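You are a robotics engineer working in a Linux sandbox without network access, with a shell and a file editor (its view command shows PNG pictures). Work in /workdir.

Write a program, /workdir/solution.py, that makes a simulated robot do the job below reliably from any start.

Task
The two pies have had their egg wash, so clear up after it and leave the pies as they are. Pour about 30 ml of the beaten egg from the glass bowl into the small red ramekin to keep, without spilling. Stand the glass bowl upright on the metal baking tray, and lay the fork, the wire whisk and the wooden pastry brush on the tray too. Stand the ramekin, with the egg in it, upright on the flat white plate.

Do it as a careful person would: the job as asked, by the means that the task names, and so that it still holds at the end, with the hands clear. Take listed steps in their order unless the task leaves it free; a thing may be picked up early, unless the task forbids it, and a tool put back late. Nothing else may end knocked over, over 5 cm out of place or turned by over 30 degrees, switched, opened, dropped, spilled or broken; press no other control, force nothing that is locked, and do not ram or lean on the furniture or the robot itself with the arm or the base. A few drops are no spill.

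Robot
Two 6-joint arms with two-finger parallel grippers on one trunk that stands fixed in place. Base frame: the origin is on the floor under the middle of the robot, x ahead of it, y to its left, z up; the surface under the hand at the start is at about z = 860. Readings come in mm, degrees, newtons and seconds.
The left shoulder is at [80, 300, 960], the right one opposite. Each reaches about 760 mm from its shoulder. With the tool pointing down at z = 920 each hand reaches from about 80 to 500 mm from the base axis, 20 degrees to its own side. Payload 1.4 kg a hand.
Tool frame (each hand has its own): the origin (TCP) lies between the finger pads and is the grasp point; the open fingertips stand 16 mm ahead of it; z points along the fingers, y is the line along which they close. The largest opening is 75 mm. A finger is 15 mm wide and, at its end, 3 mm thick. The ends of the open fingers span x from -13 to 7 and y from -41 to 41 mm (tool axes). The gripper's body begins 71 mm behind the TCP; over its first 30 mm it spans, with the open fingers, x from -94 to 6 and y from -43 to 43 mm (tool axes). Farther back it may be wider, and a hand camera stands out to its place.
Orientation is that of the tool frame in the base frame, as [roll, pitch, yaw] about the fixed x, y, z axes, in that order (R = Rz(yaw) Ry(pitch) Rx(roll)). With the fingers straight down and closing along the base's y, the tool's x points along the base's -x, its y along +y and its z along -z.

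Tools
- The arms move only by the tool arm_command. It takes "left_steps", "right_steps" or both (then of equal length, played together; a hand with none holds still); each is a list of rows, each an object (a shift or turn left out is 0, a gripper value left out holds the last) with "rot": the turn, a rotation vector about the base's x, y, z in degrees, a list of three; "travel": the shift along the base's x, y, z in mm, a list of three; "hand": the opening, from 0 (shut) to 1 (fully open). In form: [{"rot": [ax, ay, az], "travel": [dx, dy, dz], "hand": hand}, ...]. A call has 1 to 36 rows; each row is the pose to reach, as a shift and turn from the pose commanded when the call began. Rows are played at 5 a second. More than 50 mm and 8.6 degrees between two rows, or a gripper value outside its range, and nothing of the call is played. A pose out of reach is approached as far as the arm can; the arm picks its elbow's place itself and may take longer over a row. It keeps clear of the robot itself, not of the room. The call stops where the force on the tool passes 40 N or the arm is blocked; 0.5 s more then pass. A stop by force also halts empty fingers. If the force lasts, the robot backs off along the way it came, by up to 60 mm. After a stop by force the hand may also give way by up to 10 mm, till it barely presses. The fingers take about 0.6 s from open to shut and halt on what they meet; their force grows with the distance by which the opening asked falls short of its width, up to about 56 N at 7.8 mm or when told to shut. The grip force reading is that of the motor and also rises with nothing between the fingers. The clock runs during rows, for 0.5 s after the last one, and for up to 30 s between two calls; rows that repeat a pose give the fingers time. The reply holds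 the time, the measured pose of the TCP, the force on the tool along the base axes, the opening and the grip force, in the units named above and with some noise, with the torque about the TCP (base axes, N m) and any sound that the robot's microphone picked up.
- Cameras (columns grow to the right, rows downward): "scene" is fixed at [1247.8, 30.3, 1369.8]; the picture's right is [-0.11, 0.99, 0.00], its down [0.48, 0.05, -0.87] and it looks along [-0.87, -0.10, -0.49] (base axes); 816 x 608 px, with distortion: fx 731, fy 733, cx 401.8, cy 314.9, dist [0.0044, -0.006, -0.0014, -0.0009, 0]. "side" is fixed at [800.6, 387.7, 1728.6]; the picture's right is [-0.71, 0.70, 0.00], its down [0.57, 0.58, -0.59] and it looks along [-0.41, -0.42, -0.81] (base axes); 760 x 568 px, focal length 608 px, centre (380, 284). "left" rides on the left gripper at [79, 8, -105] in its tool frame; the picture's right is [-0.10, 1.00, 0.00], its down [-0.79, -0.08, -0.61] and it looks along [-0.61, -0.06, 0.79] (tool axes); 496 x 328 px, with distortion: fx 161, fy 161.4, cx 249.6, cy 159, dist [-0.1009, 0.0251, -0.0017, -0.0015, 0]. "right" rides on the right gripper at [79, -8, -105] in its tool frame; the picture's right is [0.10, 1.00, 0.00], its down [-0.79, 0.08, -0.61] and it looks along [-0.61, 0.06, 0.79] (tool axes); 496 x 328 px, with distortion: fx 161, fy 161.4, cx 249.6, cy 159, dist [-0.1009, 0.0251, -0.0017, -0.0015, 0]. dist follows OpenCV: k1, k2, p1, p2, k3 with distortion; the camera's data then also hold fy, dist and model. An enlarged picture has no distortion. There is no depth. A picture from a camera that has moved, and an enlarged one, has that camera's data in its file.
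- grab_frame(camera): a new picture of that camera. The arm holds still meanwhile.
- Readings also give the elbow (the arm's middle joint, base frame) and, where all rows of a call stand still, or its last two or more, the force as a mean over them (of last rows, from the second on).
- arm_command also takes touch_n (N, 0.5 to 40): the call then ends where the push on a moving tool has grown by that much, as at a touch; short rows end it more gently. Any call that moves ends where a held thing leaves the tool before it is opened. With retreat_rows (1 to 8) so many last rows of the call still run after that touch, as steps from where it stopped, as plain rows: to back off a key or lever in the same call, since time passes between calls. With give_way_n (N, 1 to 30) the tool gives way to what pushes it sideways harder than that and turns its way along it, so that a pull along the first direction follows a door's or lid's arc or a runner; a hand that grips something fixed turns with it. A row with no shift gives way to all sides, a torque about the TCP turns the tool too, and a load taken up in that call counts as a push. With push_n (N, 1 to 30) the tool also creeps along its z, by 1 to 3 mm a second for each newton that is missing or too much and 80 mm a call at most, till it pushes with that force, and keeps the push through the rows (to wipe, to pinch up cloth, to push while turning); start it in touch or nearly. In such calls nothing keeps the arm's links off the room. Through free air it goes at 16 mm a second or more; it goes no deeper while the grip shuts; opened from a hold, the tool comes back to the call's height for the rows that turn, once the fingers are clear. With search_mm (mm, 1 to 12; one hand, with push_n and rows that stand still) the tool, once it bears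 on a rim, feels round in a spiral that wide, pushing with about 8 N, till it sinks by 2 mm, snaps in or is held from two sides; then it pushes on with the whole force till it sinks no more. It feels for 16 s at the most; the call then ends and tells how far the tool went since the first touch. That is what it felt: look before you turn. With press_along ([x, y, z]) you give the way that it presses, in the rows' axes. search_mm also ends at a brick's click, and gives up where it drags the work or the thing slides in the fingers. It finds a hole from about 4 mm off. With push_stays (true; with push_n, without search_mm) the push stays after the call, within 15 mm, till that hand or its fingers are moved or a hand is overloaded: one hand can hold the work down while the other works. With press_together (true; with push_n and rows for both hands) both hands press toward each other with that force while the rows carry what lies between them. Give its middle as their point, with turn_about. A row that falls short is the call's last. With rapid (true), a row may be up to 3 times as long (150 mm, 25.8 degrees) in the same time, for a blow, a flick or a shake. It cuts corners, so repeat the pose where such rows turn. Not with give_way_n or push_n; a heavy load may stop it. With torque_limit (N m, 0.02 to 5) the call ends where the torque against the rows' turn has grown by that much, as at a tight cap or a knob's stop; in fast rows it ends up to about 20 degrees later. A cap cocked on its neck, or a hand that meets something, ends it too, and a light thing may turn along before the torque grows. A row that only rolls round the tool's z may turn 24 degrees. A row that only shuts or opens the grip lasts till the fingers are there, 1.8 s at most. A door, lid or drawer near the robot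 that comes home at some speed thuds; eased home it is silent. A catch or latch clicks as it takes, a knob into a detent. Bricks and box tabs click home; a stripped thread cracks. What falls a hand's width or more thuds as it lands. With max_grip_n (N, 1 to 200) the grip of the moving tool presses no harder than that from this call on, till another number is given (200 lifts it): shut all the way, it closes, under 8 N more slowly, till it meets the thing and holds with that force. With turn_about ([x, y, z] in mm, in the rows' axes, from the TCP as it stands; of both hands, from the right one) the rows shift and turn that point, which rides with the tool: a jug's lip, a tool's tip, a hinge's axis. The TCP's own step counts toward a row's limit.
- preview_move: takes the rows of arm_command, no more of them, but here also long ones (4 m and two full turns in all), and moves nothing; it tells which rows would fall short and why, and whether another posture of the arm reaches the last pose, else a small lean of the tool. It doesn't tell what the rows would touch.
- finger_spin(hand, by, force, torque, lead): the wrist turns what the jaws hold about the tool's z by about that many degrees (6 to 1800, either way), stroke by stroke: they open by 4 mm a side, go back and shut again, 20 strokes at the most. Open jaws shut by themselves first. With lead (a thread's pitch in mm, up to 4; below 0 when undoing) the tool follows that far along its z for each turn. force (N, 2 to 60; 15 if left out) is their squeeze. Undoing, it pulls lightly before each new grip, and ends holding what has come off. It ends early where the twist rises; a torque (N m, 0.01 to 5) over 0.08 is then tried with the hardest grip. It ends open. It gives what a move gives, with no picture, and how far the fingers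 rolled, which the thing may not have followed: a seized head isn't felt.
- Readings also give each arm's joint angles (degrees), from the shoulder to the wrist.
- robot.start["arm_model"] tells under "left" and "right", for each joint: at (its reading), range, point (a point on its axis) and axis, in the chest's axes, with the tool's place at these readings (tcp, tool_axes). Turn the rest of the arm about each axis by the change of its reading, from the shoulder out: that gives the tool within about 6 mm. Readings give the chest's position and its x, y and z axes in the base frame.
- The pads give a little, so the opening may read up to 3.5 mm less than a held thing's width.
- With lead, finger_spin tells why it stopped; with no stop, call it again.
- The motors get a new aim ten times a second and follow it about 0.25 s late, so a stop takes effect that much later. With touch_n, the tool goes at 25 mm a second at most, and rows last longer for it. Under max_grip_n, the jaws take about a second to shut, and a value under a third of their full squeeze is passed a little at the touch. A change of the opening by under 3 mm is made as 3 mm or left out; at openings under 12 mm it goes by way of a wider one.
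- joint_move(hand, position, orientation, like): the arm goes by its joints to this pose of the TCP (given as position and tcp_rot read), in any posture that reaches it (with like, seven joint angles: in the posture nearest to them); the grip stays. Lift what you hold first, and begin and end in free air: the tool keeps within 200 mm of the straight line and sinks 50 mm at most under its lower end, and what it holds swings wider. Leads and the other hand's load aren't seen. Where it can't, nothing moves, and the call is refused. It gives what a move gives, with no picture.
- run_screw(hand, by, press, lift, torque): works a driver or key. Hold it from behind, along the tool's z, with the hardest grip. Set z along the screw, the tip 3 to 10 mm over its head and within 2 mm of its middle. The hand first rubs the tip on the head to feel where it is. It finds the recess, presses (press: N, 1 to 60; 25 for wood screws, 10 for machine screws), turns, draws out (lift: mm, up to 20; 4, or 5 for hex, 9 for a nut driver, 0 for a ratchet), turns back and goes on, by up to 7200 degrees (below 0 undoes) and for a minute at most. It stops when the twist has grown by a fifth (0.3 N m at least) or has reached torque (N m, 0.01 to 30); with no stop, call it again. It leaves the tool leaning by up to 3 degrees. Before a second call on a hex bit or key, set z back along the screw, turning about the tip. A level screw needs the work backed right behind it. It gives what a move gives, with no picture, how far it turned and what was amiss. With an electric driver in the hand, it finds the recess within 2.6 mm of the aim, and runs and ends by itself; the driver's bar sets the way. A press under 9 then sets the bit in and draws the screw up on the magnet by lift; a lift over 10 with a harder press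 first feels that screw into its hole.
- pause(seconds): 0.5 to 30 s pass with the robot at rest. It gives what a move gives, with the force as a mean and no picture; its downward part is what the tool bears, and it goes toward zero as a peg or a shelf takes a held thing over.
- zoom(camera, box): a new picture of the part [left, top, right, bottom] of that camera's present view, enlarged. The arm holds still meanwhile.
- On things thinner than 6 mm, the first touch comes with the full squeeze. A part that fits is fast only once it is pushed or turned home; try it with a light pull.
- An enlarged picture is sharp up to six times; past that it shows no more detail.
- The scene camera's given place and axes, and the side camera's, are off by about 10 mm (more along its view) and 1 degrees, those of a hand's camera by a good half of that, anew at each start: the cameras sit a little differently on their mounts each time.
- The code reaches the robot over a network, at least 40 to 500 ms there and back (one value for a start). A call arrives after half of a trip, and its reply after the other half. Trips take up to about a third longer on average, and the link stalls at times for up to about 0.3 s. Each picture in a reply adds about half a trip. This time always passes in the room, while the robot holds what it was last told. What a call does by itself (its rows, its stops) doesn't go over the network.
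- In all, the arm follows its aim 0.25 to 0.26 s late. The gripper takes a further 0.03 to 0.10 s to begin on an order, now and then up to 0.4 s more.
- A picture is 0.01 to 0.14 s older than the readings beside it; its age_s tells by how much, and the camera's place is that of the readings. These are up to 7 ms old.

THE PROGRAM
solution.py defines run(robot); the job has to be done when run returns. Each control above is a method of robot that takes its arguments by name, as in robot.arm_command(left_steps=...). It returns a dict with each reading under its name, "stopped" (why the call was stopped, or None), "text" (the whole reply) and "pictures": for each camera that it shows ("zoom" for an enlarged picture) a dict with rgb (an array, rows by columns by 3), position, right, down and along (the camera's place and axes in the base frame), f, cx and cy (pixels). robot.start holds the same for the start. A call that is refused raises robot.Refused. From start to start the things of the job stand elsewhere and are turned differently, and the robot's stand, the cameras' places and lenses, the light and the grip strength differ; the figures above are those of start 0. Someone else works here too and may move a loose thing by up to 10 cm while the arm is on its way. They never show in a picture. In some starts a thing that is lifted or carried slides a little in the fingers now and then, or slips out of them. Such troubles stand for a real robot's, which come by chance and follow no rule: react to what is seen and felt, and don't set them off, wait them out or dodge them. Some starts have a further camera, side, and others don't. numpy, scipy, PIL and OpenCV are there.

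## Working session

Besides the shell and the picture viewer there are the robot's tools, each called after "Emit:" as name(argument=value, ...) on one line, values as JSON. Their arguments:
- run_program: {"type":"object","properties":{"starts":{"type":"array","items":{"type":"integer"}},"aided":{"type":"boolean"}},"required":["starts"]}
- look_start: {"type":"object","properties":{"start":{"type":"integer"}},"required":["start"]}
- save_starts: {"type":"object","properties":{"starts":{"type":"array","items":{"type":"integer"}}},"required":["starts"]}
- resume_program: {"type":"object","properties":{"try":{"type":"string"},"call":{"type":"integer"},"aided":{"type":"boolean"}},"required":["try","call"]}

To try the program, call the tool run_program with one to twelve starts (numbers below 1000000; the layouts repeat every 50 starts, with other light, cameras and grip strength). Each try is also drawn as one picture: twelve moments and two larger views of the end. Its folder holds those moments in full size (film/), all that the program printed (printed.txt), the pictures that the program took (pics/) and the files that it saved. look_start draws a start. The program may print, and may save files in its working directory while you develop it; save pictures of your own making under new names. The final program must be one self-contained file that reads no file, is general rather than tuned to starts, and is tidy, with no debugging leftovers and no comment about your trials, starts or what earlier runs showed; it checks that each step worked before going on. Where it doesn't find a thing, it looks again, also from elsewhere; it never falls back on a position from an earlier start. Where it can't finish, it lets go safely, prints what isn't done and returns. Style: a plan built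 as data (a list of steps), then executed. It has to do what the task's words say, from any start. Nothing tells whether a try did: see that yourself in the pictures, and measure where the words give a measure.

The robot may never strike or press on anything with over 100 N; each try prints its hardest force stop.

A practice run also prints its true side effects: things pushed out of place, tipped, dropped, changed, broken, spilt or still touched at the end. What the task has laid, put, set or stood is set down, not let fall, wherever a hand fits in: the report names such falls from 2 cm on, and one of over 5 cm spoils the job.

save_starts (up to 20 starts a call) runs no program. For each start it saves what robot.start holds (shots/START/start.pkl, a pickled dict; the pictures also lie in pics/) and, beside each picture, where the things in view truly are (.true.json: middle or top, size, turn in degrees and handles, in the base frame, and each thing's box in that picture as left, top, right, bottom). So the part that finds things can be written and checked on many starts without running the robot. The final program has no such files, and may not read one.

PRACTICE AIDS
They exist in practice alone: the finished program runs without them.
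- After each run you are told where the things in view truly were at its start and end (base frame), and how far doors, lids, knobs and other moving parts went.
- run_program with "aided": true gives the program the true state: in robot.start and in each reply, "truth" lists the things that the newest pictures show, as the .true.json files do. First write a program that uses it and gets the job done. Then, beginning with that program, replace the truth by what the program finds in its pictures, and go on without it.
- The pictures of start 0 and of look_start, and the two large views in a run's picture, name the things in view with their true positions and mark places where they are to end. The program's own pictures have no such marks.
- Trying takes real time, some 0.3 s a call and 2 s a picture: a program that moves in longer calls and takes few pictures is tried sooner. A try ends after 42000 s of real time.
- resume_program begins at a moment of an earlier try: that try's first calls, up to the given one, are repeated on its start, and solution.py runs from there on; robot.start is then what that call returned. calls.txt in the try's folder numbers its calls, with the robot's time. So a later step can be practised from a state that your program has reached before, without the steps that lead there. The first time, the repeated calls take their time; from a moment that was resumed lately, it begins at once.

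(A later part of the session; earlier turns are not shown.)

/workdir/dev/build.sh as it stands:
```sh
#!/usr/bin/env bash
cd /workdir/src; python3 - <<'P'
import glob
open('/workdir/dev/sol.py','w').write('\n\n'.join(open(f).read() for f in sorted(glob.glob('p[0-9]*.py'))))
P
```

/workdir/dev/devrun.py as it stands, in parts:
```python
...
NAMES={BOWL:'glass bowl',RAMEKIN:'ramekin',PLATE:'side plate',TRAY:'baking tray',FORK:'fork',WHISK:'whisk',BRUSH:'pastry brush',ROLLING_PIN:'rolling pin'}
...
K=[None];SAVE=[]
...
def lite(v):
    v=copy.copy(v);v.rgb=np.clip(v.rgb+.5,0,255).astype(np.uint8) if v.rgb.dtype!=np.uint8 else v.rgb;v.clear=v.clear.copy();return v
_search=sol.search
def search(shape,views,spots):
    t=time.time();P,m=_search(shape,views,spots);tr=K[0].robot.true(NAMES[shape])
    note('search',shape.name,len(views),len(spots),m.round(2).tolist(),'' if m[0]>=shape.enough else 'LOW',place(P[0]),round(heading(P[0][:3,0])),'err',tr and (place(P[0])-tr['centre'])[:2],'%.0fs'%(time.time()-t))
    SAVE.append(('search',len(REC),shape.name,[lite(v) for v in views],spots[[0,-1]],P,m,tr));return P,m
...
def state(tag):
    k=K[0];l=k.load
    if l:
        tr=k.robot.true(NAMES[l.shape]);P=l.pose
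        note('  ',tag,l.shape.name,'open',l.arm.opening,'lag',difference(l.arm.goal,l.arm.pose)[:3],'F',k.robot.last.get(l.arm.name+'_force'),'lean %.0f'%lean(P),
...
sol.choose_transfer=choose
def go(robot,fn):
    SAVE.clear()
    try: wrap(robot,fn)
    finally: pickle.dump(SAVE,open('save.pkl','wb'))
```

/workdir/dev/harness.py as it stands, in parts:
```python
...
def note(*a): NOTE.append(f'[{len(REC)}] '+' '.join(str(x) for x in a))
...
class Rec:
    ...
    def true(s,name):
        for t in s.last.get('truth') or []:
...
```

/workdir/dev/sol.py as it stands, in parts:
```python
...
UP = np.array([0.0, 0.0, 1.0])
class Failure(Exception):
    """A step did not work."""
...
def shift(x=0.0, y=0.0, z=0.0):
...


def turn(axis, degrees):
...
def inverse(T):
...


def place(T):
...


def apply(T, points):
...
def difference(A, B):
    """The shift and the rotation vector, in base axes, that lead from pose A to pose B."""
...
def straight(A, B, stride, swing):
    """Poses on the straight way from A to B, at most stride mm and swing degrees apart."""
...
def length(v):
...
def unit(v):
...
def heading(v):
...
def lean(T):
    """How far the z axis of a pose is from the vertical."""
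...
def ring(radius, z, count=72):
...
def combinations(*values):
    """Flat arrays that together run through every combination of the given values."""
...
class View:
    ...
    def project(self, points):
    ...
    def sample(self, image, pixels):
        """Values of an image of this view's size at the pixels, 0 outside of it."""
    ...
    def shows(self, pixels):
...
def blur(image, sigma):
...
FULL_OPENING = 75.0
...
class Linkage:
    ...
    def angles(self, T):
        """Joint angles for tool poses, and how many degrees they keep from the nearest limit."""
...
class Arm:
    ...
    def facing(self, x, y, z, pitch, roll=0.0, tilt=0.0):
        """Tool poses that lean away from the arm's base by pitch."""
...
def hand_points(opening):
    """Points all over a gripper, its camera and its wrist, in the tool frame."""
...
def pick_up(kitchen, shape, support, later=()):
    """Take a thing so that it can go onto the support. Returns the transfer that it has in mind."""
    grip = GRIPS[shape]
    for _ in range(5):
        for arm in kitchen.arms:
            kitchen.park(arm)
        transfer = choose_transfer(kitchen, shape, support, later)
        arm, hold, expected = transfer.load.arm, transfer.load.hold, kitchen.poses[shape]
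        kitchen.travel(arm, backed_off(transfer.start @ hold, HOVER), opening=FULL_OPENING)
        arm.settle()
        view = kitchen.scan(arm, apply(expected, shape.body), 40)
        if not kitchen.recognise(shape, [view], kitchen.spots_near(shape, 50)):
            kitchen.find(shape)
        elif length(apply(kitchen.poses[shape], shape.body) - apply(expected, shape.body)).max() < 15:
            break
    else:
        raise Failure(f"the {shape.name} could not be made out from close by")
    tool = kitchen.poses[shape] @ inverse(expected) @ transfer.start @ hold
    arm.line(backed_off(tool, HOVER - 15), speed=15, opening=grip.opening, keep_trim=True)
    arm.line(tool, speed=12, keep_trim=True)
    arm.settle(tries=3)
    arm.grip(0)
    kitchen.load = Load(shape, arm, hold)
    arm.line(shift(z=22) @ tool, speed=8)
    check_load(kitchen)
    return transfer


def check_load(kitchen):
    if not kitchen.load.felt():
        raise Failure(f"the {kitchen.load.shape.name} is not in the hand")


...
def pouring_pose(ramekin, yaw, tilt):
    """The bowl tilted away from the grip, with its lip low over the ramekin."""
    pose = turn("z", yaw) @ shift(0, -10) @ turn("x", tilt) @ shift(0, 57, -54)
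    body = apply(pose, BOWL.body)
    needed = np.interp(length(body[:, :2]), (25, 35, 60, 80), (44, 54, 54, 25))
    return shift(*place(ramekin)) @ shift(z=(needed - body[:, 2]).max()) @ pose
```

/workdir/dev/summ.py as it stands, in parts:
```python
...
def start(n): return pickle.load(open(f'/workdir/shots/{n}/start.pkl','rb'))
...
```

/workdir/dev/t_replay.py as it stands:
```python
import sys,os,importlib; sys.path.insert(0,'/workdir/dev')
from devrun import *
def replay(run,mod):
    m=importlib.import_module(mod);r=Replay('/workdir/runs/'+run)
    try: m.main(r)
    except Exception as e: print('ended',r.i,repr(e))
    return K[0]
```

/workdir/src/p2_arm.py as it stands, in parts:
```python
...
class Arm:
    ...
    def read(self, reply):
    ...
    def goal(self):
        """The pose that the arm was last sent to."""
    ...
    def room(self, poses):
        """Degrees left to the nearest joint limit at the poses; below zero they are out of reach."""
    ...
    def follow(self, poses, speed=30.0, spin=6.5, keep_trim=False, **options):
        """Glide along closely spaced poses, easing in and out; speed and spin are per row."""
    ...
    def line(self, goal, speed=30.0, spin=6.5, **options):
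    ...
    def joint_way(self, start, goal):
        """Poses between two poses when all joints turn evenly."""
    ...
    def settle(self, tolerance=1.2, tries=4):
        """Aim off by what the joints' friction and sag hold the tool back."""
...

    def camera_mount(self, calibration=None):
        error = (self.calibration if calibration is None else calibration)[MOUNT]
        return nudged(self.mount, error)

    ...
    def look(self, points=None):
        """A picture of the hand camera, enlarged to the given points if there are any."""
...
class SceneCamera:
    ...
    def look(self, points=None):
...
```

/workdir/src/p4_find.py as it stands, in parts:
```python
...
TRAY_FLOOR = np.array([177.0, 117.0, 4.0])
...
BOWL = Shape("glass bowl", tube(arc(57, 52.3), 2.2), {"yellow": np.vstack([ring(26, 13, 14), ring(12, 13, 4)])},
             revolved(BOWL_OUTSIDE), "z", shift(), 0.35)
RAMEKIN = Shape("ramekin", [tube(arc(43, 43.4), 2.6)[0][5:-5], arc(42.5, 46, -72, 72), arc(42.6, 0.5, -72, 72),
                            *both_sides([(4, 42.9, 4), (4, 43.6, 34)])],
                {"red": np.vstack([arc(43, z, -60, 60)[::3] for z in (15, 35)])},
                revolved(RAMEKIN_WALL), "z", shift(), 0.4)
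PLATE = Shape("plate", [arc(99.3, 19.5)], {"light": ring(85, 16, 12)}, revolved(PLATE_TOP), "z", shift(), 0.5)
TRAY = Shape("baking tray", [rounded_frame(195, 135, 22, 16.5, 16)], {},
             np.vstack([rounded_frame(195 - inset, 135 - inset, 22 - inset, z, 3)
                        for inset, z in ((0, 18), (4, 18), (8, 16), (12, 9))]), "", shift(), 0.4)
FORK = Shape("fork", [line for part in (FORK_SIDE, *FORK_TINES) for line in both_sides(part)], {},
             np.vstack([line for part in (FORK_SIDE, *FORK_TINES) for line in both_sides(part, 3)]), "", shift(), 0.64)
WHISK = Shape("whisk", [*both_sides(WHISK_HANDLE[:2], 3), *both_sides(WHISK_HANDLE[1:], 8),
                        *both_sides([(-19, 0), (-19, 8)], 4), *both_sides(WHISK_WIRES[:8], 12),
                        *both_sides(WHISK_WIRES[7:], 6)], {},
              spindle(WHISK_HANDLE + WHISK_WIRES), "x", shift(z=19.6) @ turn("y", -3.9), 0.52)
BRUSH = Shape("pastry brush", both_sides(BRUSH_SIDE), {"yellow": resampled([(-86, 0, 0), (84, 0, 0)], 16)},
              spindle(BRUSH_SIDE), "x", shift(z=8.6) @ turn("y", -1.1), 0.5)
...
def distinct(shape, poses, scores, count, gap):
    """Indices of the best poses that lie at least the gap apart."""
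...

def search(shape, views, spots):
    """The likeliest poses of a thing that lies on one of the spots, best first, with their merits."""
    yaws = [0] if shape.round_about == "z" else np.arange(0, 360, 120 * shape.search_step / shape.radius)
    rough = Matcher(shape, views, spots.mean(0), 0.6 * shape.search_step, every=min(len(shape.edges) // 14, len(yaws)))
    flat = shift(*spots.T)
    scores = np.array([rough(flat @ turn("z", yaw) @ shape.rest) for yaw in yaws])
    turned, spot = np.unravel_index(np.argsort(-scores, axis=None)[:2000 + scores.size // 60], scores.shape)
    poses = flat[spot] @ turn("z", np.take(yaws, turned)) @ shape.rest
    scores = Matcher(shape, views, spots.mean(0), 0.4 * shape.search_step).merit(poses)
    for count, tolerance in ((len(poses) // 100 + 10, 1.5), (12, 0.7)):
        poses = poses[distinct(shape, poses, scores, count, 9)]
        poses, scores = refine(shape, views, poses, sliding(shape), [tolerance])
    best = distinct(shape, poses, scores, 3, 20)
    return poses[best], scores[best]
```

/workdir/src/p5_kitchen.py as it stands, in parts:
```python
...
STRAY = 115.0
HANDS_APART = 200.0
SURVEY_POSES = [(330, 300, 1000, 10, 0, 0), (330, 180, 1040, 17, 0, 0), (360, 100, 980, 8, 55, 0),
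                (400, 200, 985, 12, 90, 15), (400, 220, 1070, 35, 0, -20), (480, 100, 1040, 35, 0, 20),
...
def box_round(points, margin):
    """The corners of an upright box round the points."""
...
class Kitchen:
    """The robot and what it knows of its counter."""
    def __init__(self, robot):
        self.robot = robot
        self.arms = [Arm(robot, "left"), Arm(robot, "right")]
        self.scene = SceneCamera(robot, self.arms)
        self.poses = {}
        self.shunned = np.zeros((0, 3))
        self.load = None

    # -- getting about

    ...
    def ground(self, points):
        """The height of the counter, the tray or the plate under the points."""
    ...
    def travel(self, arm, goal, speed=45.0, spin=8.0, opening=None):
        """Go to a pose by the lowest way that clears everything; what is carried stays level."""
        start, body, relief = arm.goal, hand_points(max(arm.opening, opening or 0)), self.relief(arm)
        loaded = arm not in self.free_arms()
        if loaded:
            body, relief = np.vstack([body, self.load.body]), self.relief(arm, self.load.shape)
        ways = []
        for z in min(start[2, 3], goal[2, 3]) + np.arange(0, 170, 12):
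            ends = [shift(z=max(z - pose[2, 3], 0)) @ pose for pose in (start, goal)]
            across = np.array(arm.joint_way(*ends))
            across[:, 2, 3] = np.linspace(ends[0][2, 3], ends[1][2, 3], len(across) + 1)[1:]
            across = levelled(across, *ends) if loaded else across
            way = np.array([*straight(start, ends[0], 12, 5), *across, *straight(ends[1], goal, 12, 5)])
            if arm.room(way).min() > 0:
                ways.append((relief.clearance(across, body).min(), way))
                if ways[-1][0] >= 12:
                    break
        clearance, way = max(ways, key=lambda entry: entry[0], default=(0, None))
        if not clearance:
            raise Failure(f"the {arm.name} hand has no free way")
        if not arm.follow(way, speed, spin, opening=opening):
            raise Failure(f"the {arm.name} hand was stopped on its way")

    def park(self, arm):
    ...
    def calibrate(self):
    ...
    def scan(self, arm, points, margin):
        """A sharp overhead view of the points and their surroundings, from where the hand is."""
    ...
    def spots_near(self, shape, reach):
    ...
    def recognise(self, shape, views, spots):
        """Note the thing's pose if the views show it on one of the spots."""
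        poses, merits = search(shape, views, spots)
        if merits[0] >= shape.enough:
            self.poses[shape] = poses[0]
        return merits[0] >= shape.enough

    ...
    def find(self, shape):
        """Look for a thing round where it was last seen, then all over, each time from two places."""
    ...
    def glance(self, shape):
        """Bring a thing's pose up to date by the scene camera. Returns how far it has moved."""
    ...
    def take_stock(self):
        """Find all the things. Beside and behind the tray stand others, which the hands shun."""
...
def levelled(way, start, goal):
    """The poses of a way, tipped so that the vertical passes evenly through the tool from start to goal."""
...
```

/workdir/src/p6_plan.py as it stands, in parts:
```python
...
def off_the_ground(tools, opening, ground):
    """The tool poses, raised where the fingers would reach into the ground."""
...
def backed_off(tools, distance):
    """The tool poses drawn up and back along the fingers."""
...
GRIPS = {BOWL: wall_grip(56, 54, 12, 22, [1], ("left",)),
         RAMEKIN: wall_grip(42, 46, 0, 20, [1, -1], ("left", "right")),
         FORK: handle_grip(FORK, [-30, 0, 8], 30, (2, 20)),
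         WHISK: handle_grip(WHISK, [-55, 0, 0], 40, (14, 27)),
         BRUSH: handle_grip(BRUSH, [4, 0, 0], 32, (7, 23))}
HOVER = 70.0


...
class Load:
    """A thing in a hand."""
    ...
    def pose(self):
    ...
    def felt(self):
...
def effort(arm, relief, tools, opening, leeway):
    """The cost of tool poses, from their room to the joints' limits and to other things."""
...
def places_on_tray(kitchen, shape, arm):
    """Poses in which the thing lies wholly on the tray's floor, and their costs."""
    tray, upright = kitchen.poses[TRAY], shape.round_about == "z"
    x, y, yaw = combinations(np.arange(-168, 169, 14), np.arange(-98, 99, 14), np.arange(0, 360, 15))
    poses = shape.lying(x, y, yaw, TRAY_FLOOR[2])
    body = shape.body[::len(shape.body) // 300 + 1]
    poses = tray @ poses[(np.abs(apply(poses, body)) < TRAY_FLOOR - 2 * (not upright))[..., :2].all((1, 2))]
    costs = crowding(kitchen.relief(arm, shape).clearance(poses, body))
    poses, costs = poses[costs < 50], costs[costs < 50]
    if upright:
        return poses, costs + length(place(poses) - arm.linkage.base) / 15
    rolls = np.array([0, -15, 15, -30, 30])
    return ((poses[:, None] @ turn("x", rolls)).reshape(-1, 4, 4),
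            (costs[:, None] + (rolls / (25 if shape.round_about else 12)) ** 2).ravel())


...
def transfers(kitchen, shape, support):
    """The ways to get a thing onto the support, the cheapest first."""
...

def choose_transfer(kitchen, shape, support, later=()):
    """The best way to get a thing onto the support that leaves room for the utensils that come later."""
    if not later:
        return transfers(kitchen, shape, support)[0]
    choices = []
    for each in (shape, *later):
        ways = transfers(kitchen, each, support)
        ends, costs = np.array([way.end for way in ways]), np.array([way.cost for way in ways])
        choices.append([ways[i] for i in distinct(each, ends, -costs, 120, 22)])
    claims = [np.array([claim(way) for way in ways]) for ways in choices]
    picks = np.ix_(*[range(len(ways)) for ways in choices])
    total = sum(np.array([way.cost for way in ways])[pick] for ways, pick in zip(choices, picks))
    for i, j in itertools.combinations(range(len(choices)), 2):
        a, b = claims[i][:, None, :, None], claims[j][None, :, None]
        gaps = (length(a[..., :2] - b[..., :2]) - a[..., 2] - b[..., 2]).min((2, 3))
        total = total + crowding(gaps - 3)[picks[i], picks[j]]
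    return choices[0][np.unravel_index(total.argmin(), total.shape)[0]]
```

View /workdir/view/m.jpg

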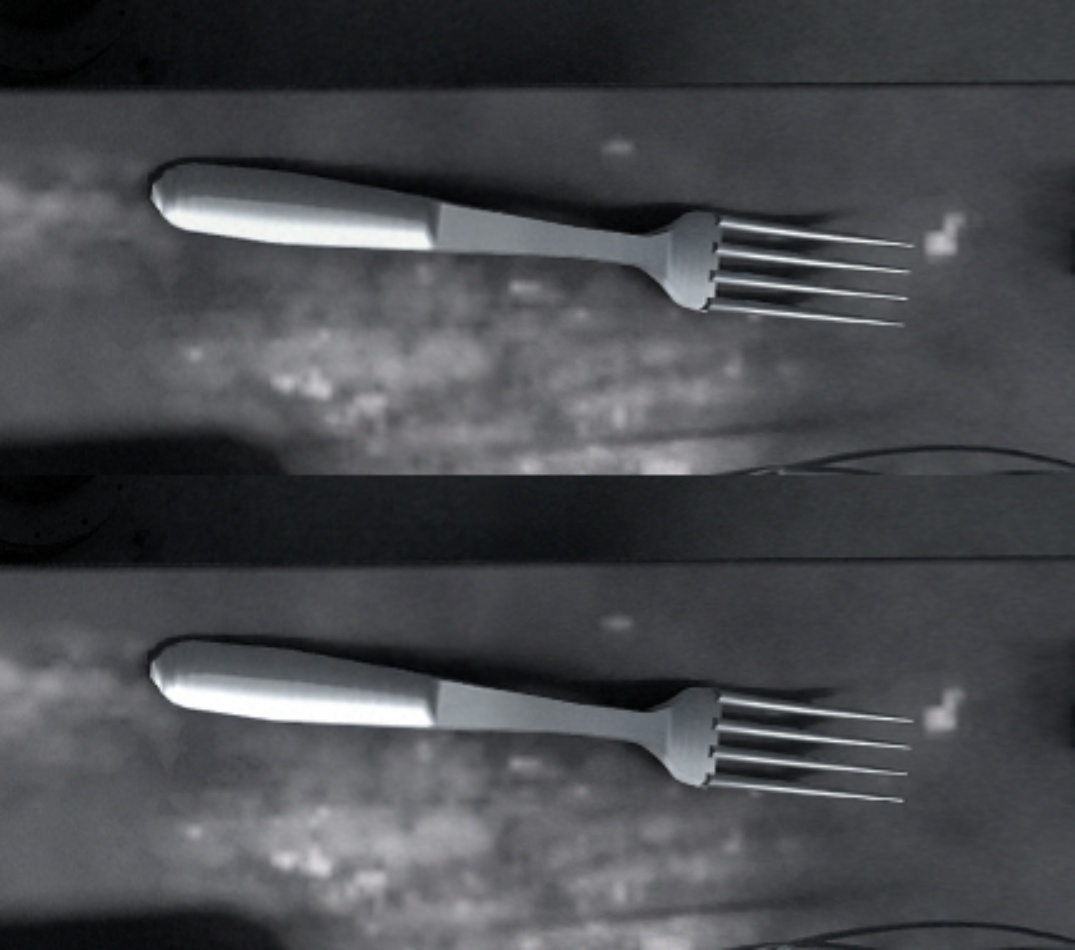

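```bash
cd /workdir && cat > dev/ed.py <<'P'
def sub(f,a,b):
    f='/workdir/'+f;s=open(f).read(); assert s.count(a)==1,(f,s.count(a),a); open(f,'w').write(s.replace(a,b))
def between(f,a,z,b):
    f='/workdir/'+f;s=open(f).read(); assert s.count(a)==1,(f,s.count(a),a); i=s.index(a);j=s.index(z,i) if z else len(s); open(f,'w').write(s[:i]+b+s[j:])
P
python3 - <<'P'
import sys; sys.path.insert(0,'/workdir/dev')
from ed import *
f='src/p4_find.py'
sub(f,"def search(shape, views, spots):","def search(shape, views, spots, hunches=()):")
sub(f,"""        poses = poses[distinct(shape, poses, scores, count, 9)]
""","""        poses = np.array([*poses[distinct(shape, poses, scores, count, 9)], *hunches])
""")
f='src/p5_kitchen.py'
sub(f,"""        poses, merits = search(shape, views, spots)
""","""        poses, merits = search(shape, views, spots, [self.poses[shape]] if shape in self.poses else [])
""")
between(f,"        ways = []\n","        if not arm.follow(way, speed","""        ways = []
        for bend, rise in itertools.product((0, 90), range(0, 170, 12)):
            ends = [shift(z=max(min(start[2, 3], goal[2, 3]) + rise - pose[2, 3], 0)) @ pose for pose in (start, goal)]
            across = np.array(arm.joint_way(*ends))
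            shares = np.linspace(0, 1, len(across) + 1)[1:]
            across[:, 2, 3] = np.interp(shares, (0, 1), [end[2, 3] for end in ends])
            across[:, :2, 3] += bend * np.sin(np.pi * shares)[:, None] * unit(OPEN_SPACE - across[:, :2, 3])
            across = levelled(across, *ends) if loaded else across
            way = np.array([*straight(start, ends[0], 12, 5), *across, *straight(ends[1], goal, 12, 5)])
            if arm.room(way).min() > min(arm.room(start) - 1, 0):
                ways.append((relief.clearance(across, body).min(), way))
                if ways[-1][0] >= 12:
                    break
        clearance, way = max(ways, key=lambda entry: entry[0], default=(0, None))
        if not clearance:
            raise Failure(f"the {arm.name} hand has no free way")
""")
sub(f,"HANDS_APART = 200.0\n","HANDS_APART = 260.0\nOPEN_SPACE = np.array([330.0, 0.0])\n")
f='src/p6_plan.py'
sub(f,"""        return poses, costs + length(place(poses) - arm.linkage.base) / 15
""","""        distances = length(place(poses) - arm.linkage.base)
        return poses, costs + (distances - distances.min(initial=np.inf)) / 15
""")
sub(f,'''def choose_transfer(kitchen, shape, support, later=()):
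    """The best way to get a thing onto the support that leaves room for the utensils that come later."""
    if not later:
''','''def is_on(kitchen, shape, support):
    """Whether the thing was last seen wholly on the support."""
    points = apply(inverse(kitchen.poses[support]) @ kitchen.poses[shape], shape.body)[:, :2]
    return (np.abs(points) < TRAY_FLOOR[:2] + 12).all() if support is TRAY else length(points).max() < PLATE.radius + 3


def choose_transfer(kitchen, shape, support):
    """The best way to get a thing onto the support that leaves room for the utensils that come later."""
    later = [each for each in UTENSILS if each is not shape and not is_on(kitchen, each, TRAY)]
    if shape not in UTENSILS or not later:
''')
sub(f,"HOVER = 70.0\n","UTENSILS = (FORK, WHISK, BRUSH)\nHOVER = 70.0\n")
f='dev/devrun.py'
sub(f,"def search(shape,views,spots):\n    t=time.time();P,m=_search(shape,views,spots)","def search(shape,views,spots,*a):\n    t=time.time();P,m=_search(shape,views,spots,*a)")
sub(f,"def go(robot,fn):",'''_egg=sol.egg_in_bowl
def egg(v,P):
    r=_egg(v,P);note('egg',r);SAVE.append(('egg',len(REC),lite(v),P,r));return r
sol.egg_in_bowl=egg
def say(*a): note('PRINT',*a);print(*a)
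sol.print=say
_F=Failure.__init__
def F(s,*a): note('FAILURE',*a);_F(s,*a)
Failure.__init__=F
def go(robot,fn):''')
P
cat > src/p7_steps.py <<'P'
# ---------------------------------------------------------------------------------------------
# Picking up and setting down
# ---------------------------------------------------------------------------------------------

def pick_up(kitchen, shape, choose):
    """Take a thing in the way that choose() gives. Returns that transfer."""
    grip = GRIPS[shape]
    for _ in range(5):
        for arm in kitchen.arms:
            kitchen.park(arm)
        transfer = choose()
        arm, hold, expected = transfer.load.arm, transfer.load.hold, kitchen.poses[shape]
        kitchen.travel(arm, backed_off(transfer.start @ hold, HOVER), opening=FULL_OPENING)
        arm.settle()
        view = kitchen.scan(arm, apply(expected, shape.body), 40)
        if not kitchen.recognise(shape, [view], kitchen.spots_near(shape, 50)):
            kitchen.find(shape)
        elif length(apply(kitchen.poses[shape], shape.body) - apply(expected, shape.body)).max() < 15:
            break
    else:
        raise Failure(f"the {shape.name} could not be made out from close by")
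    tool = kitchen.poses[shape] @ inverse(expected) @ transfer.start @ hold
    arm.line(backed_off(tool, HOVER - 15), speed=15, opening=grip.opening, keep_trim=True)
    arm.line(tool, speed=12, keep_trim=True)
    arm.settle(tries=3)
    arm.grip(0)
    kitchen.load = Load(shape, arm, hold)
    arm.line(shift(z=22) @ tool, speed=8)
    check_load(kitchen)
    return transfer


def check_load(kitchen):
    if not kitchen.load.felt():
        raise Failure(f"the {kitchen.load.shape.name} is not in the hand")


def set_down(kitchen, end):
    load = kitchen.load
    arm, grip = load.arm, GRIPS[load.shape]
    tool = off_the_ground(end @ load.hold, arm.opening + 6, kitchen.ground(place(end)))
    kitchen.travel(arm, shift(z=20) @ tool, speed=20, spin=6)
    arm.settle()
    check_load(kitchen)
    arm.line(shift(z=-1) @ tool, speed=6, keep_trim=True)
    arm.settle(tolerance=2, tries=2)
    arm.grip(arm.opening + 9)
    arm.line(off_the_ground(tool, grip.opening, kitchen.ground(place(end)) + 2), opening=grip.opening, keep_trim=True)
    kitchen.poses[load.shape], kitchen.load = end, None
    arm.line(backed_off(tool, HOVER), speed=12)


def put(kitchen, shape, support):
    def choose():
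        return choose_transfer(kitchen, shape, support)

    kitchen.glance(support)
    transfer = choose() if kitchen.load else pick_up(kitchen, shape, choose)
    set_down(kitchen, transfer.end)
    kitchen.park(transfer.load.arm)


def seen_on(kitchen, shape, support):
    kitchen.glance(support)
    kitchen.glance(shape)
    return is_on(kitchen, shape, support)


# ---------------------------------------------------------------------------------------------
# Pouring
# ---------------------------------------------------------------------------------------------

# Millilitres in the bowl; radius and height of their surface; the tilt at which the bowl just keeps them.
FILLS, FILL_RADII, FILL_LEVELS, FILL_TILTS = np.array([
    (0, 22, 4.5, 78), (6.5, 28, 7.7, 64), (14.4, 32, 10.7, 56.7), (21.5, 34.6, 12.7, 52.7), (31.1, 37.26, 15.1, 48.7),
    (44.4, 39.8, 17.9, 44.3), (48.7, 40.5, 18.8, 43), (70, 43.5, 22.6, 37.5), (110, 47.5, 28.8, 28.5)]).T


def egg_in_bowl(view, bowl):
    """Millilitres in the upright bowl, from the size of the egg's surface, and how clearly its edge shows."""
    eggy = blur(view.rgb, 1.0) @ np.float32([1, 1, -1])
    best, spokes = np.array([0.0, 0.0, 35.0]), ring(1, 0, 90)
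    for step, count, gap in ((1.5, 9, 2.0), (0.5, 4, 1.0), (0.1, 6, 0.4)):
        tried = best + np.array(combinations(*[step * np.arange(-count, count + 1)] * 3)).T
        centres = apply(bowl, np.outer(np.interp(tried[:, 2], FILL_RADII, FILL_LEVELS), UP)) + tried * [1, 1, 0]
        inside, outside = (view.sample(eggy, view.project(centres[:, None] + (tried[:, 2:, None] + off) * spokes))
                           for off in (-gap, gap))
        scores = np.tanh((inside - outside) / 60).mean(1)
        best = tried[scores.argmax()]
    found = centres[scores.argmax()] - place(view.pose)
    radius = best[2] * length(found - best * [1, 1, 0]) / length(found)
    return np.interp(radius, FILL_RADII, FILLS), scores.max()


def gauge_bowl(kitchen):
    load = kitchen.load
    view = kitchen.scene.look(box_round(apply(load.pose, BOWL.body), 8))
    return egg_in_bowl(view, load.pose)[0]


def pouring_poses(ramekin, yaw, tilts):
    """The bowl tilted away from the grip, with its lip low over the ramekin."""
    poses = turn("z", yaw) @ shift(0, -10) @ turn("x", np.array(tilts, float)) @ shift(0, 57, -54)
    body = apply(poses, BOWL.body)
    needed = np.interp(length(body[..., :2]), (25, 35, 60, 80), (45, 55, 55, 32))
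    return shift(*place(ramekin)) @ shift(z=(needed - body[..., 2]).max(-1)) @ poses


def pouring_side(kitchen, load):
    """The cost and the yaw of the easiest way to pour with this hold."""
    ramekin, relief = kitchen.poses[RAMEKIN], kitchen.relief(load.arm, BOWL)
    ahead = heading(place(ramekin) - load.arm.linkage.base)
    ways = []
    for yaw in range(-40, 61, 10):
        tools = pouring_poses(ramekin, ahead + yaw, range(0, 71, 10)) @ load.hold
        ways.append((effort(load.arm, relief, tools, 5, 10).max() + (yaw / 40) ** 2, ahead + yaw))
    return min(ways)


def choose_bowl_hold(kitchen):
    """A way to take the bowl that serves both to pour and to stand it on the tray."""
    ways = {way.load.hold.tobytes(): way for way in reversed(transfers(kitchen, BOWL, TRAY))}
    return min(ways.values(), key=lambda way: way.cost + pouring_side(kitchen, way.load)[0])


def bring_over_ramekin(kitchen):
    """Hold the bowl upright at the ramekin, ready to tilt. Returns its yaw."""
    load = kitchen.load
    for _ in range(5):
        cost, yaw = pouring_side(kitchen, load)
        if cost > 50:
            raise Failure("the ramekin is out of reach for pouring")
        tool = pouring_poses(kitchen.poses[RAMEKIN], yaw, 0) @ load.hold
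        if length(difference(load.arm.goal, tool)) > 8:
            kitchen.travel(load.arm, shift(z=10) @ tool, speed=20, spin=6)
        load.arm.line(tool, speed=6, keep_trim=True)
        load.arm.settle()
        check_load(kitchen)
        if kitchen.glance(RAMEKIN) < 6:
            return yaw
    raise Failure("the ramekin does not stay in its place")


def tip_bowl(kitchen, yaw, tilt):
    """Tilt the bowl, slowly where the egg runs, let it drain, and right it again."""
    load = kitchen.load
    tilts = np.linspace(0, tilt, 30)
    way = pouring_poses(kitchen.poses[RAMEKIN], yaw, tilts) @ load.hold
    dry = tilts < np.interp(kitchen.egg_left, FILLS, FILL_TILTS) - 8
    load.arm.follow(way[dry], 15, 3, keep_trim=True)
    load.arm.settle()
    if load.felt() and kitchen.glance(RAMEKIN) < 6:
        load.arm.follow(way[~dry], 15, 0.7, keep_trim=True)
        load.arm.rest(3)
    load.arm.follow(way[tilts < lean(load.pose)][::-1], 15, 3, keep_trim=True)
    load.arm.rest(1)


def pour_egg(kitchen, millilitres):
    if not kitchen.load:
        pick_up(kitchen, BOWL, lambda: choose_bowl_hold(kitchen))
    tilt, bias = None, 0.0
    for _ in range(8):
        yaw = bring_over_ramekin(kitchen)
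        before, kitchen.egg_left = kitchen.egg_left, gauge_bowl(kitchen)
        if tilt is not None:
            kitchen.egg_poured += before - kitchen.egg_left
            bias = tilt - np.interp(kitchen.egg_left, FILLS, FILL_TILTS)
        missing = millilitres - kitchen.egg_poured
        if missing < 2 or kitchen.egg_left < 2:
            return
        share = 0.65 if tilt is None else 1.0
        tilt = np.interp(kitchen.egg_left - share * missing, FILLS, FILL_TILTS) + bias
        tip_bowl(kitchen, yaw, tilt)
    raise Failure("the egg does not run")


def egg_is_kept(kitchen, millilitres):
    return kitchen.egg_poured > 0.8 * millilitres


# ---------------------------------------------------------------------------------------------
# The plan
# ---------------------------------------------------------------------------------------------

@dataclass
class Step:
    text: str
    act: callable
    check: callable
    arguments: tuple


PLAN = [Step("pour 30 ml of egg into the ramekin", pour_egg, egg_is_kept, (30,)),
        Step("stand the glass bowl on the tray", put, seen_on, (BOWL, TRAY)),
        Step("lay the fork on the tray", put, seen_on, (FORK, TRAY)),
        Step("lay the whisk on the tray", put, seen_on, (WHISK, TRAY)),
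        Step("lay the pastry brush on the tray", put, seen_on, (BRUSH, TRAY)),
        Step("stand the ramekin on the plate", put, seen_on, (RAMEKIN, PLATE))]


def run(robot):
    kitchen = Kitchen(robot)
    kitchen.calibrate()
    kitchen.take_stock()
    for step in PLAN:
        step.act(kitchen, *step.arguments)
P
python3 - <<'P'
import sys; sys.path.insert(0,'/workdir/dev')
from ed import *
sub('src/p2_arm.py',"    def camera_mount(self","""    def rest(self, seconds):
        self.read(self.robot.pause(seconds=seconds))

    def camera_mount(self""")
sub('src/p5_kitchen.py',"        self.load = None\n","        self.load = None\n        self.egg_left, self.egg_poured = None, 0.0\n")
P
cat > dev/exp_all.py <<'P'
from devrun import *
_cl=sol.check_load
def cl(k):
    l=k.load;b=box_round(apply(l.pose,l.shape.body),12)
    SAVE.append(('inhand',len(REC),l.shape.name,[lite(l.arm.look(apply(l.pose,l.shape.body*1.3))),lite(k.scene.look(b))],l.arm.pose,l.pose[None],[0],k.robot.true(NAMES[l.shape])));state('check');_cl(k)
sol.check_load=cl
_tip=sol.tip_bowl
def tip(k,yaw,t): note('tip',round(yaw),round(t,1),'poured %.1f'%k.egg_poured);_tip(k,yaw,t)
sol.tip_bowl=tip
def main(robot):
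    sol.run(robot);k=K[0];note('POURED %.1f'%k.egg_poured)
    for s in (BOWL,FORK,WHISK,BRUSH,RAMEKIN):
        k.recognise(s,[k.scene.look(box_round(apply(k.poses[s],s.body),15))],k.spots_near(s,20))
P
bash dev/build.sh; cd dev; python3 -c "import exp_all"
```

```text
(no output)
```

Emit:
run_program(starts=[0,2], aided=true)

```text
start 0: the program ran to its end; ended at 310 s after 218 calls; force stops 0; side effects: none; picture: runs/013_start0/film.png
truly, at the start (base frame, mm): glass bowl middle [421.0, 217.0, 887.0], turned 90.0 degrees; ramekin middle [530.0, 120.0, 883.0], turned 90.0 degrees; baking sheet top [580.0, -150.0, 864.0], turned 90.0 degrees; fork middle [320.0, -127.0, 866.0], turned 83.0 degrees; whisk middle [390.0, -150.0, 887.0], turned 90.0 degrees; pastry brush middle [321.0, 101.0, 869.0], turned -87.0 degrees; side plate middle [700.0, 160.0, 870.0], turned 90.0 degrees; flour bag middle [577.0, -421.0, 946.0], turned 134.0 degrees; rolling pin middle [609.0, 330.0, 881.0], turned -15.0 degrees; baking tray middle [580.0, -150.0, 869.0], turned 90.0 degrees; dough ball middle [538.0, -533.0, 884.0]; pastry trimmings middle [662.0, -506.0, 876.0]
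truly, at the end (base frame, mm): glass bowl middle [528.0, -37.0, 891.0], turned 134.0 degrees; ramekin middle [530.0, 120.0, 883.0], turned 90.0 degrees; baking sheet top [580.0, -150.0, 864.0], turned 90.0 degrees; fork middle [513.0, -206.0, 870.0], turned 104.0 degrees; whisk middle [390.0, -150.0, 887.0], turned 90.0 degrees; pastry brush middle [321.0, 101.0, 869.0], turned -87.0 degrees; side plate middle [700.0, 160.0, 870.0], turned 90.0 degrees; baking tray middle [580.0, -150.0, 869.0], turned 90.0 degrees; flour bag middle [577.0, -421.0, 946.0], turned 134.0 degrees; meat pie middle [820.0, -70.0, 881.0], turned 90.0 degrees; meat pie middle [820.0, -270.0, 881.0], turned 90.0 degrees
 in wrap
    try: fn(Rec(robot))
         ~~^^^^^^^^^^^^
  File "/workdir/dev/exp_all.py", line 11, in main
    sol.run(robot);k=K[0];note('POURED %.1f'%k.egg_poured)
    ~~~~~~~^^^^^^^
  File "/workdir/dev/sol.py", line 1511, in run
    step.act(kitchen, *step.arguments)
    ~~~~~~~~^^^^^^^^^^^^^^^^^^^^^^^^^^
  File "/workdir/dev/sol.py", line 1362, in put
    transfer = choose() if kitchen.load else pick_up(kitchen, shape, choose)
                                             ~~~~~~~^^^^^^^^^^^^^^^^^^^^^^^^
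  File "/workdir/dev/sol.py", line 1325, in pick_up
    raise Failure(f"the {shape.name} could not be made out from close by")
sol.Failure: the whisk could not be made out from close by

start 2: the program ran to its end; ended at 254 s after 164 calls; force stops 0; side effects: none; picture: runs/013_start2/film.png
truly, at the start (base frame, mm): glass bowl middle [391.0, 293.0, 887.0], turned 176.0 degrees; ramekin middle [508.0, 135.0, 883.0], turned -26.0 degrees; baking sheet top [620.0, -152.0, 864.0], turned -89.0 degrees; fork middle [352.0, -92.0, 866.0], turned -90.0 degrees; whisk middle [440.0, -150.0, 887.0], turned 90.0 degrees; pastry brush middle [371.0, 101.0, 869.0], turned -87.0 degrees; side plate middle [750.0, 160.0, 870.0], turned 90.0 degrees; rolling pin middle [659.0, 330.0, 881.0], turned -15.0 degrees; flour bag middle [627.0, -421.0, 946.0], turned 134.0 degrees; baking tray middle [620.0, -152.0, 869.0], turned -89.0 degrees; dough ball middle [588.0, -533.0, 884.0]; frying pan middle [721.0, 645.0, 903.0], turned 70.0 degrees; pastry trimmings middle [712.0, -506.0, 876.0]
truly, at the end (base frame, mm): glass bowl middle [565.0, -34.0, 891.0], turned 172.0 degrees; ramekin middle [508.0, 135.0, 883.0], turned -26.0 degrees; baking sheet top [620.0, -152.0, 864.0], turned -89.0 degrees; fork middle [609.0, -209.0, 870.0], turned 91.0 degrees; whisk middle [687.0, -162.0, 891.0], turned 88.0 degrees; pastry brush middle [371.0, 101.0, 869.0], turned -87.0 degrees; side plate middle [750.0, 160.0, 870.0], turned 90.0 degrees; baking tray middle [620.0, -152.0, 869.0], turned -89.0 degrees; flour bag middle [627.0, -421.0, 946.0], turned 134.0 degrees; meat pie middle [870.0, -270.0, 881.0], turned 90.0 degrees; meat pie middle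 [870.0, -70.0, 881.0], turned 90.0 degrees; pastry trimmings middle [712.0, -506.0, 876.0]; dough ball middle [588.0, -533.0, 884.0]
.py", line 28, in wrap
    try: fn(Rec(robot))
         ~~^^^^^^^^^^^^
  File "/workdir/dev/exp_all.py", line 11, in main
    sol.run(robot);k=K[0];note('POURED %.1f'%k.egg_poured)
    ~~~~~~~^^^^^^^
  File "/workdir/dev/sol.py", line 1511, in run
    step.act(kitchen, *step.arguments)
    ~~~~~~~~^^^^^^^^^^^^^^^^^^^^^^^^^^
  File "/workdir/dev/sol.py", line 1364, in put
    kitchen.park(transfer.load.arm)
    ~~~~~~~~~~~~^^^^^^^^^^^^^^^^^^^
  File "/workdir/dev/sol.py", line 993, in park
    self.travel(arm, spot)
    ~~~~~~~~~~~^^^^^^^^^^^
  File "/workdir/dev/sol.py", line 986, in travel
    raise Failure(f"the {arm.name} hand has no free way")
sol.Failure: the right hand has no free way
```

```bash
cd /workdir && cut -c1-170 runs/013_start0/notes.txt | tail -n +9 | grep -v "   move"
```

```text
[28] search glass bowl 1 400 [0.52, 0.24]  [414.1 222.9 860. ] 0 err [-6.9  5.9] 0s
[37]    check glass bowl open 4.9 lag [ -8.    1.4 -13.3] F None lean 3 ('err', [-5.0, 5.0, 2.0], 'tilt', 3, 'z', 894.0)
[45]    check glass bowl open 4.9 lag [-0.8  0.1 -2.4] F None lean 0 ('err', [-6.0, 3.0, 1.0], 'tilt', 1, 'z', 939.0)
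[46] search ramekin 1 25 [0.67]  [524.4 127.  860. ] 0 err [-5.6  7. ] 0s
[47] egg (np.float64(48.332298647391454), np.float32(0.73657334))
[47] tip -21 49.6 poured 0.0
[53] search ramekin 1 25 [0.67]  [524.5 127.  860. ] 0 err [-5.5  7. ] 0s
[62]    check glass bowl open 4.9 lag [-0.1  0.3  1.1] F None lean 0 ('err', [-5.0, 6.0, 1.0], 'tilt', 2, 'z', 942.0)
[63] search ramekin 1 25 [0.69]  [524.5 127.  860. ] 0 err [-5.5  7. ] 0s
[64] egg (np.float64(26.868464162587713), np.float32(0.72859997))
[64] tip -20 53.7 poured 21.5
[70] search ramekin 1 25 [0.68]  [524.5 127.  860. ] 0 err [-5.5  7. ] 0s
[79]    check glass bowl open 4.9 lag [ 0.4  0.4 -0.2] F None lean 0 ('err', [-5.0, 5.0, 1.0], 'tilt', 2, 'z', 941.0)
[80] search ramekin 1 25 [0.69]  [524.7 127.  860. ] 0 err [-5.3  7. ] 0s
[81] egg (np.float64(18.451504804751103), np.float32(0.76201683))
[82] search baking tray 1 9 [0.62, 0.62, 0.5]  [ 579.7 -142.9  860. ] 90 err [-0.3  7.1] 0s
[82] choose glass bowl left cost 0.0 lean 37/37 end [523.4 -31.1 864. ] 45 room 19 0s
[89]    check glass bowl open 4.9 lag [ 0.5 -0.2 -2.1] F None lean 0 ('err', [-2.0, 5.0, 2.0], 'tilt', 2, 'z', 907.0)
[97] search baking tray 1 9 [0.61, 0.61, 0.5]  [ 579.5 -143.1  860. ] 90 err None 0s
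[97] choose fork right cost 0.0 lean 7/7 end [ 509.7 -199.3  864. ] 105 room 23 2s
[101] search fork 1 400 [0.8, 0.48, 0.31]  [ 315.5 -120.8  860. ] 83 err [-4.5  6.2] 0s
[108]    check fork open 13.2 lag [-1.4 -1.7 -4.4] F None lean 1 ('err', [-4.0, 6.0, -2.0], 'tilt', 1, 'z', 885.0)
[112]    check fork open 13.2 lag [ 0.4  0.9 -0.1] F None lean 0 ('err', [-4.0, 8.0, -1.0], 'tilt', 0, 'z', 891.0)
[118] search baking tray 1 9 [0.59, 0.59, 0.5]  [ 579.4 -143.1  860. ] 90 err None 0s
[118] choose whisk right cost 1.3 lean 32/32 end [ 607.2 -101.   883.6] 60 room 21 1s
[123] search whisk 1 400 [0.39, 0.35, 0.35] LOW [ 386.  -138.4  879.6] 91 err [-4.  11.6] 0s
[133] search whisk 1 2116 [0.63, 0.44, 0.38]  [ 387.7 -141.6  879.6] 91 err [-2.3  8.4] 1s
[137] search whisk 2 2116 [0.57, 0.37, 0.37]  [ 388.3 -141.5  879.6] 90 err [-1.7  8.5] 1s
[138] choose whisk right cost 1.3 lean 32/32 end [ 607.2 -101.   883.6] 60 room 21 1s
[143] search whisk 1 400 [0.39, 0.35, 0.35] LOW [ 386.1 -134.3  879.6] 91 err [-3.9 15.7] 0s
[153] search whisk 1 2116 [0.62, 0.43, 0.4]  [ 387.6 -142.2  879.6] 91 err [-2.4  7.8] 1s
[157] search whisk 2 2116 [0.6, 0.37, 0.36]  [ 387.9 -142.   879.6] 91 err [-2.1  8. ] 2s
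[158] choose whisk right cost 1.3 lean 32/32 end [ 607.2 -101.   883.6] 60 room 21 1s
[164] search whisk 1 400 [0.39, 0.35, 0.34] LOW [ 385.8 -137.4  879.6] 91 err [-4.2 12.6] 0s
[174] search whisk 1 2116 [0.63, 0.42, 0.42]  [ 387.4 -141.6  879.6] 91 err [-2.6  8.4] 1s
[178] search whisk 2 2116 [0.59, 0.37, 0.37]  [ 387.9 -142.   879.6] 90 err [-2.1  8. ] 2s
[179] choose whisk right cost 1.3 lean 32/32 end [ 607.2 -101.   883.6] 60 room 21 1s
[184] search whisk 1 400 [0.37, 0.35, 0.34] LOW [ 385.6 -144.7  879.6] 92 err [-4.4  5.3] 0s
[194] search whisk 1 2116 [0.6, 0.42, 0.39]  [ 387.5 -141.6  879.6] 91 err [-2.5  8.4] 1s
[198] search whisk 2 2116 [0.59, 0.38, 0.37]  [ 388.1 -141.8  879.6] 91 err [-1.9  8.2] 2s
[199] choose whisk right cost 1.3 lean 32/32 end [ 607.2 -101.   883.6] 60 room 21 1s
[204] search whisk 1 400 [0.42, 0.36, 0.35] LOW [ 386.1 -137.4  879.6] 91 err [-3.9 12.6] 0s
[214] search whisk 1 2162 [0.62, 0.43, 0.41]  [ 387.8 -140.9  879.6] 91 err [-2.2  9.1] 1s
[218] search whisk 2 2162 [0.57, 0.38, 0.35]  [ 388.2 -141.5  879.6] 90 err [-1.8  8.5] 2s
[218] FAILURE the whisk could not be made out from close by
[218] Traceback (most recent call last):
  File "/workdir/dev/harness.py", line 28, in wrap
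    try: fn(Rec(robot))
         ~~^^^^^^^^^^^^
  File "/workdir/dev/exp_all.py", line 11, in main
    sol.run(robot);k=K[0];note('POURED %.1f'%k.egg_poured)
    ~~~~~~~^^^^^^^
  File "/workdir/dev/sol.py", line 1511, in run
    step.act(kitchen, *step.arguments)
    ~~~~~~~~^^^^^^^^^^^^^^^^^^^^^^^^^^
  File "/workdir/dev/sol.py", line 1362, in put
    transfer = choose() if kitchen.load else pick_up(kitchen, shape, choose)
                                             ~~~~~~~^^^^^^^^^^^^^^^^^^^^^^^^
  File "/workdir/dev/sol.py", line 1325, in pick_up
    raise Failure(f"the {shape.name} could not be made out from close by")
sol.Failure: the whisk could not be made out from close by
```

```bash
cd /workdir && cut -c1-150 runs/013_start2/notes.txt | grep -v "   move" | grep -v "ramekin 1 25\|tray 1 9" | head -n 32; python3 dev/t_srch.py 013_start0:123,137,20wh
python3 - <<'P'
import sys; sys.path.insert(0,'/workdir/dev')
from t_replay import *
k=replay('013_start2','exp_all');arm=k.arms[1];start=arm.goal;goal=arm.facing(190, arm.side * 380, 1060, 30)
body,relief=hand_points(arm.opening),k.relief(arm)
print(place(start),arm.linkage.angles(start),arm.linkage.limits,arm.room(start))
for z in min(start[2, 3], goal[2, 3]) + np.arange(0, 170, 24):
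    ends = [shift(z=max(z - pose[2, 3], 0)) @ pose for pose in (start, goal)]
    across = np.array(arm.joint_way(*ends))
    across[:, 2, 3] = np.linspace(ends[0][2, 3], ends[1][2, 3], len(across) + 1)[1:]
    print(z,arm.room(across).min(),relief.clearance(across,body))
P
```

```text
[1] !! arm_command None ['left hand out of reach, approached as far as the arm can: row 5 (row 5: joint 4 at its end (1 is at the shoulder); short by 
[20] search baking tray 3 5952 [0.65, 0.65, 0.51]  [ 631.9 -148.3  860. ] -89 err [11.9  3.7] 5s
[20] search plate 3 23808 [0.6, 0.35, 0.34]  [761.5 162.9 860. ] 0 err [11.5  2.9] 1s
[20] search ramekin 3 23808 [0.68, 0.14, 0.14]  [517.4 136.5 860. ] 0 err [9.4 1.5] 2s
[20] search rolling pin 3 5952 [0.47, 0.47, 0.45]  [735.2 315.4 881. ] -15 err None 4s
[20] search glass bowl 2 11160 [0.54, 0.23, 0.18]  [400.9 296.  860. ] 0 err [9.9 3. ] 1s
[20] search pastry brush 2 11160 [0.73, 0.62, 0.59]  [378.7 105.8 868.6] -87 err [7.7 4.8] 5s
[20] search whisk 2 11160 [0.43, 0.42, 0.42] LOW [473.1 402.8 879.6] -5 err [ 33.1 552.8] 6s
[20] search fork 2 11160 [0.74, 0.61, 0.58]  [359.8 -91.9 860. ] -90 err [7.8 0.1] 4s
[31] search whisk 1 5640 [0.53, 0.49, 0.47]  [ 485.2 -208.2  879.6] 93 err [ 45.2 -58.2] 2s
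[35] search whisk 2 5640 [0.58, 0.49, 0.48]  [ 450.4 -145.6  879.6] 91 err [10.4  4.4] 4s
[42] search glass bowl 1 400 [0.41, 0.29]  [402.1 294.1 860. ] 0 err [11.1  1.1] 0s
[49]    check glass bowl open 5.2 lag [ -8.3  -1.2 -14. ] F None lean 3 ('err', [14.0, 1.0, -2.0], 'tilt', 2, 'z', 898.0)
[57]    check glass bowl open 4.9 lag [ 1.6  0.1 -0.3] F None lean 0 ('err', [11.0, -2.0, -2.0], 'tilt', 3, 'z', 944.0)
[59] egg (np.float64(46.41047027526937), np.float32(0.41909954))
[59] tip -20 50.4 poured 0.0
[75]    check glass bowl open 4.9 lag [ 0.   0.5 -2.1] F None lean 0 ('err', [11.0, -1.0, -3.0], 'tilt', 3, 'z', 943.0)
[77] egg (np.float64(28.677285072732435), np.float32(0.5057569))
[77] tip -20 56.3 poured 17.7
[92]    check glass bowl open 4.9 lag [ 0.   0.2 -0. ] F None lean 0 ('err', [11.0, 0.0, -3.0], 'tilt', 3, 'z', 945.0)
[94] egg (np.float64(15.220149602816008), np.float32(0.5161233))
[95] choose glass bowl left cost 0.5 lean 41/41 end [576. -35. 864.] 0 room 21 0s
[102]    check glass bowl open 4.9 lag [ 1.  -0.2 -1.3] F None lean 0 ('err', [11.0, -2.0, -3.0], 'tilt', 3, 'z', 913.0)
[110] choose fork right cost 1.7 lean 6/16 end [ 619.5 -202.7  864. ] 90 room 16 2s
[117] search fork 1 420 [0.82, 0.56, 0.53]  [361.5 -93.1 860. ] -90 err [ 9.5 -1.1] 0s
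[124]    check fork open 12.8 lag [-1.4 -1.8 -7.8] F None lean 1 ('err', [10.0, -2.0, 1.0], 'tilt', 1, 'z', 880.0)
[130]    check fork open 12.8 lag [-0.4  0.4  0.8] F None lean 15 ('err', [11.0, 5.0, -1.0], 'tilt', 15, 'z', 892.0)
[138] choose whisk right cost 2.0 lean 7/31 end [ 689.2 -160.3  883.6] 90 room 14 1s
[143] search whisk 1 400 [0.56, 0.46, 0.45]  [ 450.4 -147.3  879.6] 91 err [10.4  2.7] 0s
[152]    check whisk open 19.4 lag [-3.2 -0.8 -8.7] F None lean 4 ('err', [10.0, 2.0, -7.0], 'tilt', 1, 'z', 900.0)
[158]    check whisk open 19.4 lag [ 0.8 -0.4 -0.7] F None lean 30 ('err', [16.0, 1.0, -6.0], 'tilt', 31, 'z', 911.0)
[164] FAILURE the right hand has no free way
ended 164 Failure('the right hand has no free way')
[ 669.3 -217.9  952.9] (array([ 2.1, 58.6, 32.1, 59. , 84.3, 93.4]), np.float64(5.189309062049057)) [[-148.  173.]
 [ -88.  118.]
 [   2.  175.]
 [ -88.   88.]
 [   2.  178.]
 [-118.  118.]] 11.947509531365506
952.8948618351251 10.820306421063236 [18 12  6  0  0  0  0  0  0  0  0  0  0  0  0  0  0  0  0  0  3 12 18 18 18 18 18 18 18 18 18 18 18 18 18 18 18 18 18 18 18 18 18 18 18 18 18 18 18 18 18 18]
976.8948618351251 9.316127866445315 [18 12  6  0  0  0  0  0  0  0  0  0  0  0  0  0  0  0  0  0  3 12 18 18 18 18 18 18 18 18 18 18 18 18 18 18 18 18 18 18 18 18 18 18 18 18 18 18 18 18 18 18]
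1000.8948618351251 2.126093077894785 [18 12  6  0  0  0  3  6  3  3  0  0  0  0  0  0  0  0  0  0  0  6 18 18 18 18 18 18 18 18 18 18 18 18 18 18 18 18 18 18 18 18 18 18 18 18 18 18 18 18 18]
1024.894861835125 -2.69646162344808 [18 18 12 18 18 18 18 18 12  6  6  6  3  0  0  0  3  6  6  3  6 18 18 18 18 18 18 18 18 18 18 18 18 18 18 18 18 18 18 18 18 18 18 18 18 18 18 18 18 18 18]
1048.894861835125 -4.139375529066185 [18 18 18 18 18 18 18 18 18 18 18 12 12 12  6  6 12 12 12 12 18 18 18 18 18 18 18 18 18 18 18 18 18 18 18 18 18 18 18 18 18 18 18 18 18 18 18 18 18 18 18]
1072.894861835125 -4.617977437975051 [18 18 18 18 18 18 18 18 18 18 18 18 18 18 18 18 18 18 18 18 18 18 18 18 18 18 18 18 18 18 18 18 18 18 18 18 18 18 18 18 18 18 18 18 18 18 18 18 18 18 18]
1096.894861835125 -7.284037543128285 [18 18 18 18 18 18 18 18 18 18 18 18 18 18 18 18 18 18 18 18 18 18 18 18 18 18 18 18 18 18 18 18 18 18 18 18 18 18 18 18 18 18 18 18 18 18 18 18 18 18 18]
1120.894861835125 -10.49112357120725 [18 18 18 18 18 18 18 18 18 18 18 18 18 18 18 18 18 18 18 18 18 18 18 18 18 18 18 18 18 18 18 18 18 18 18 18 18 18 18 18 18 18 18 18 18 18 18 18 18 18 18]
```

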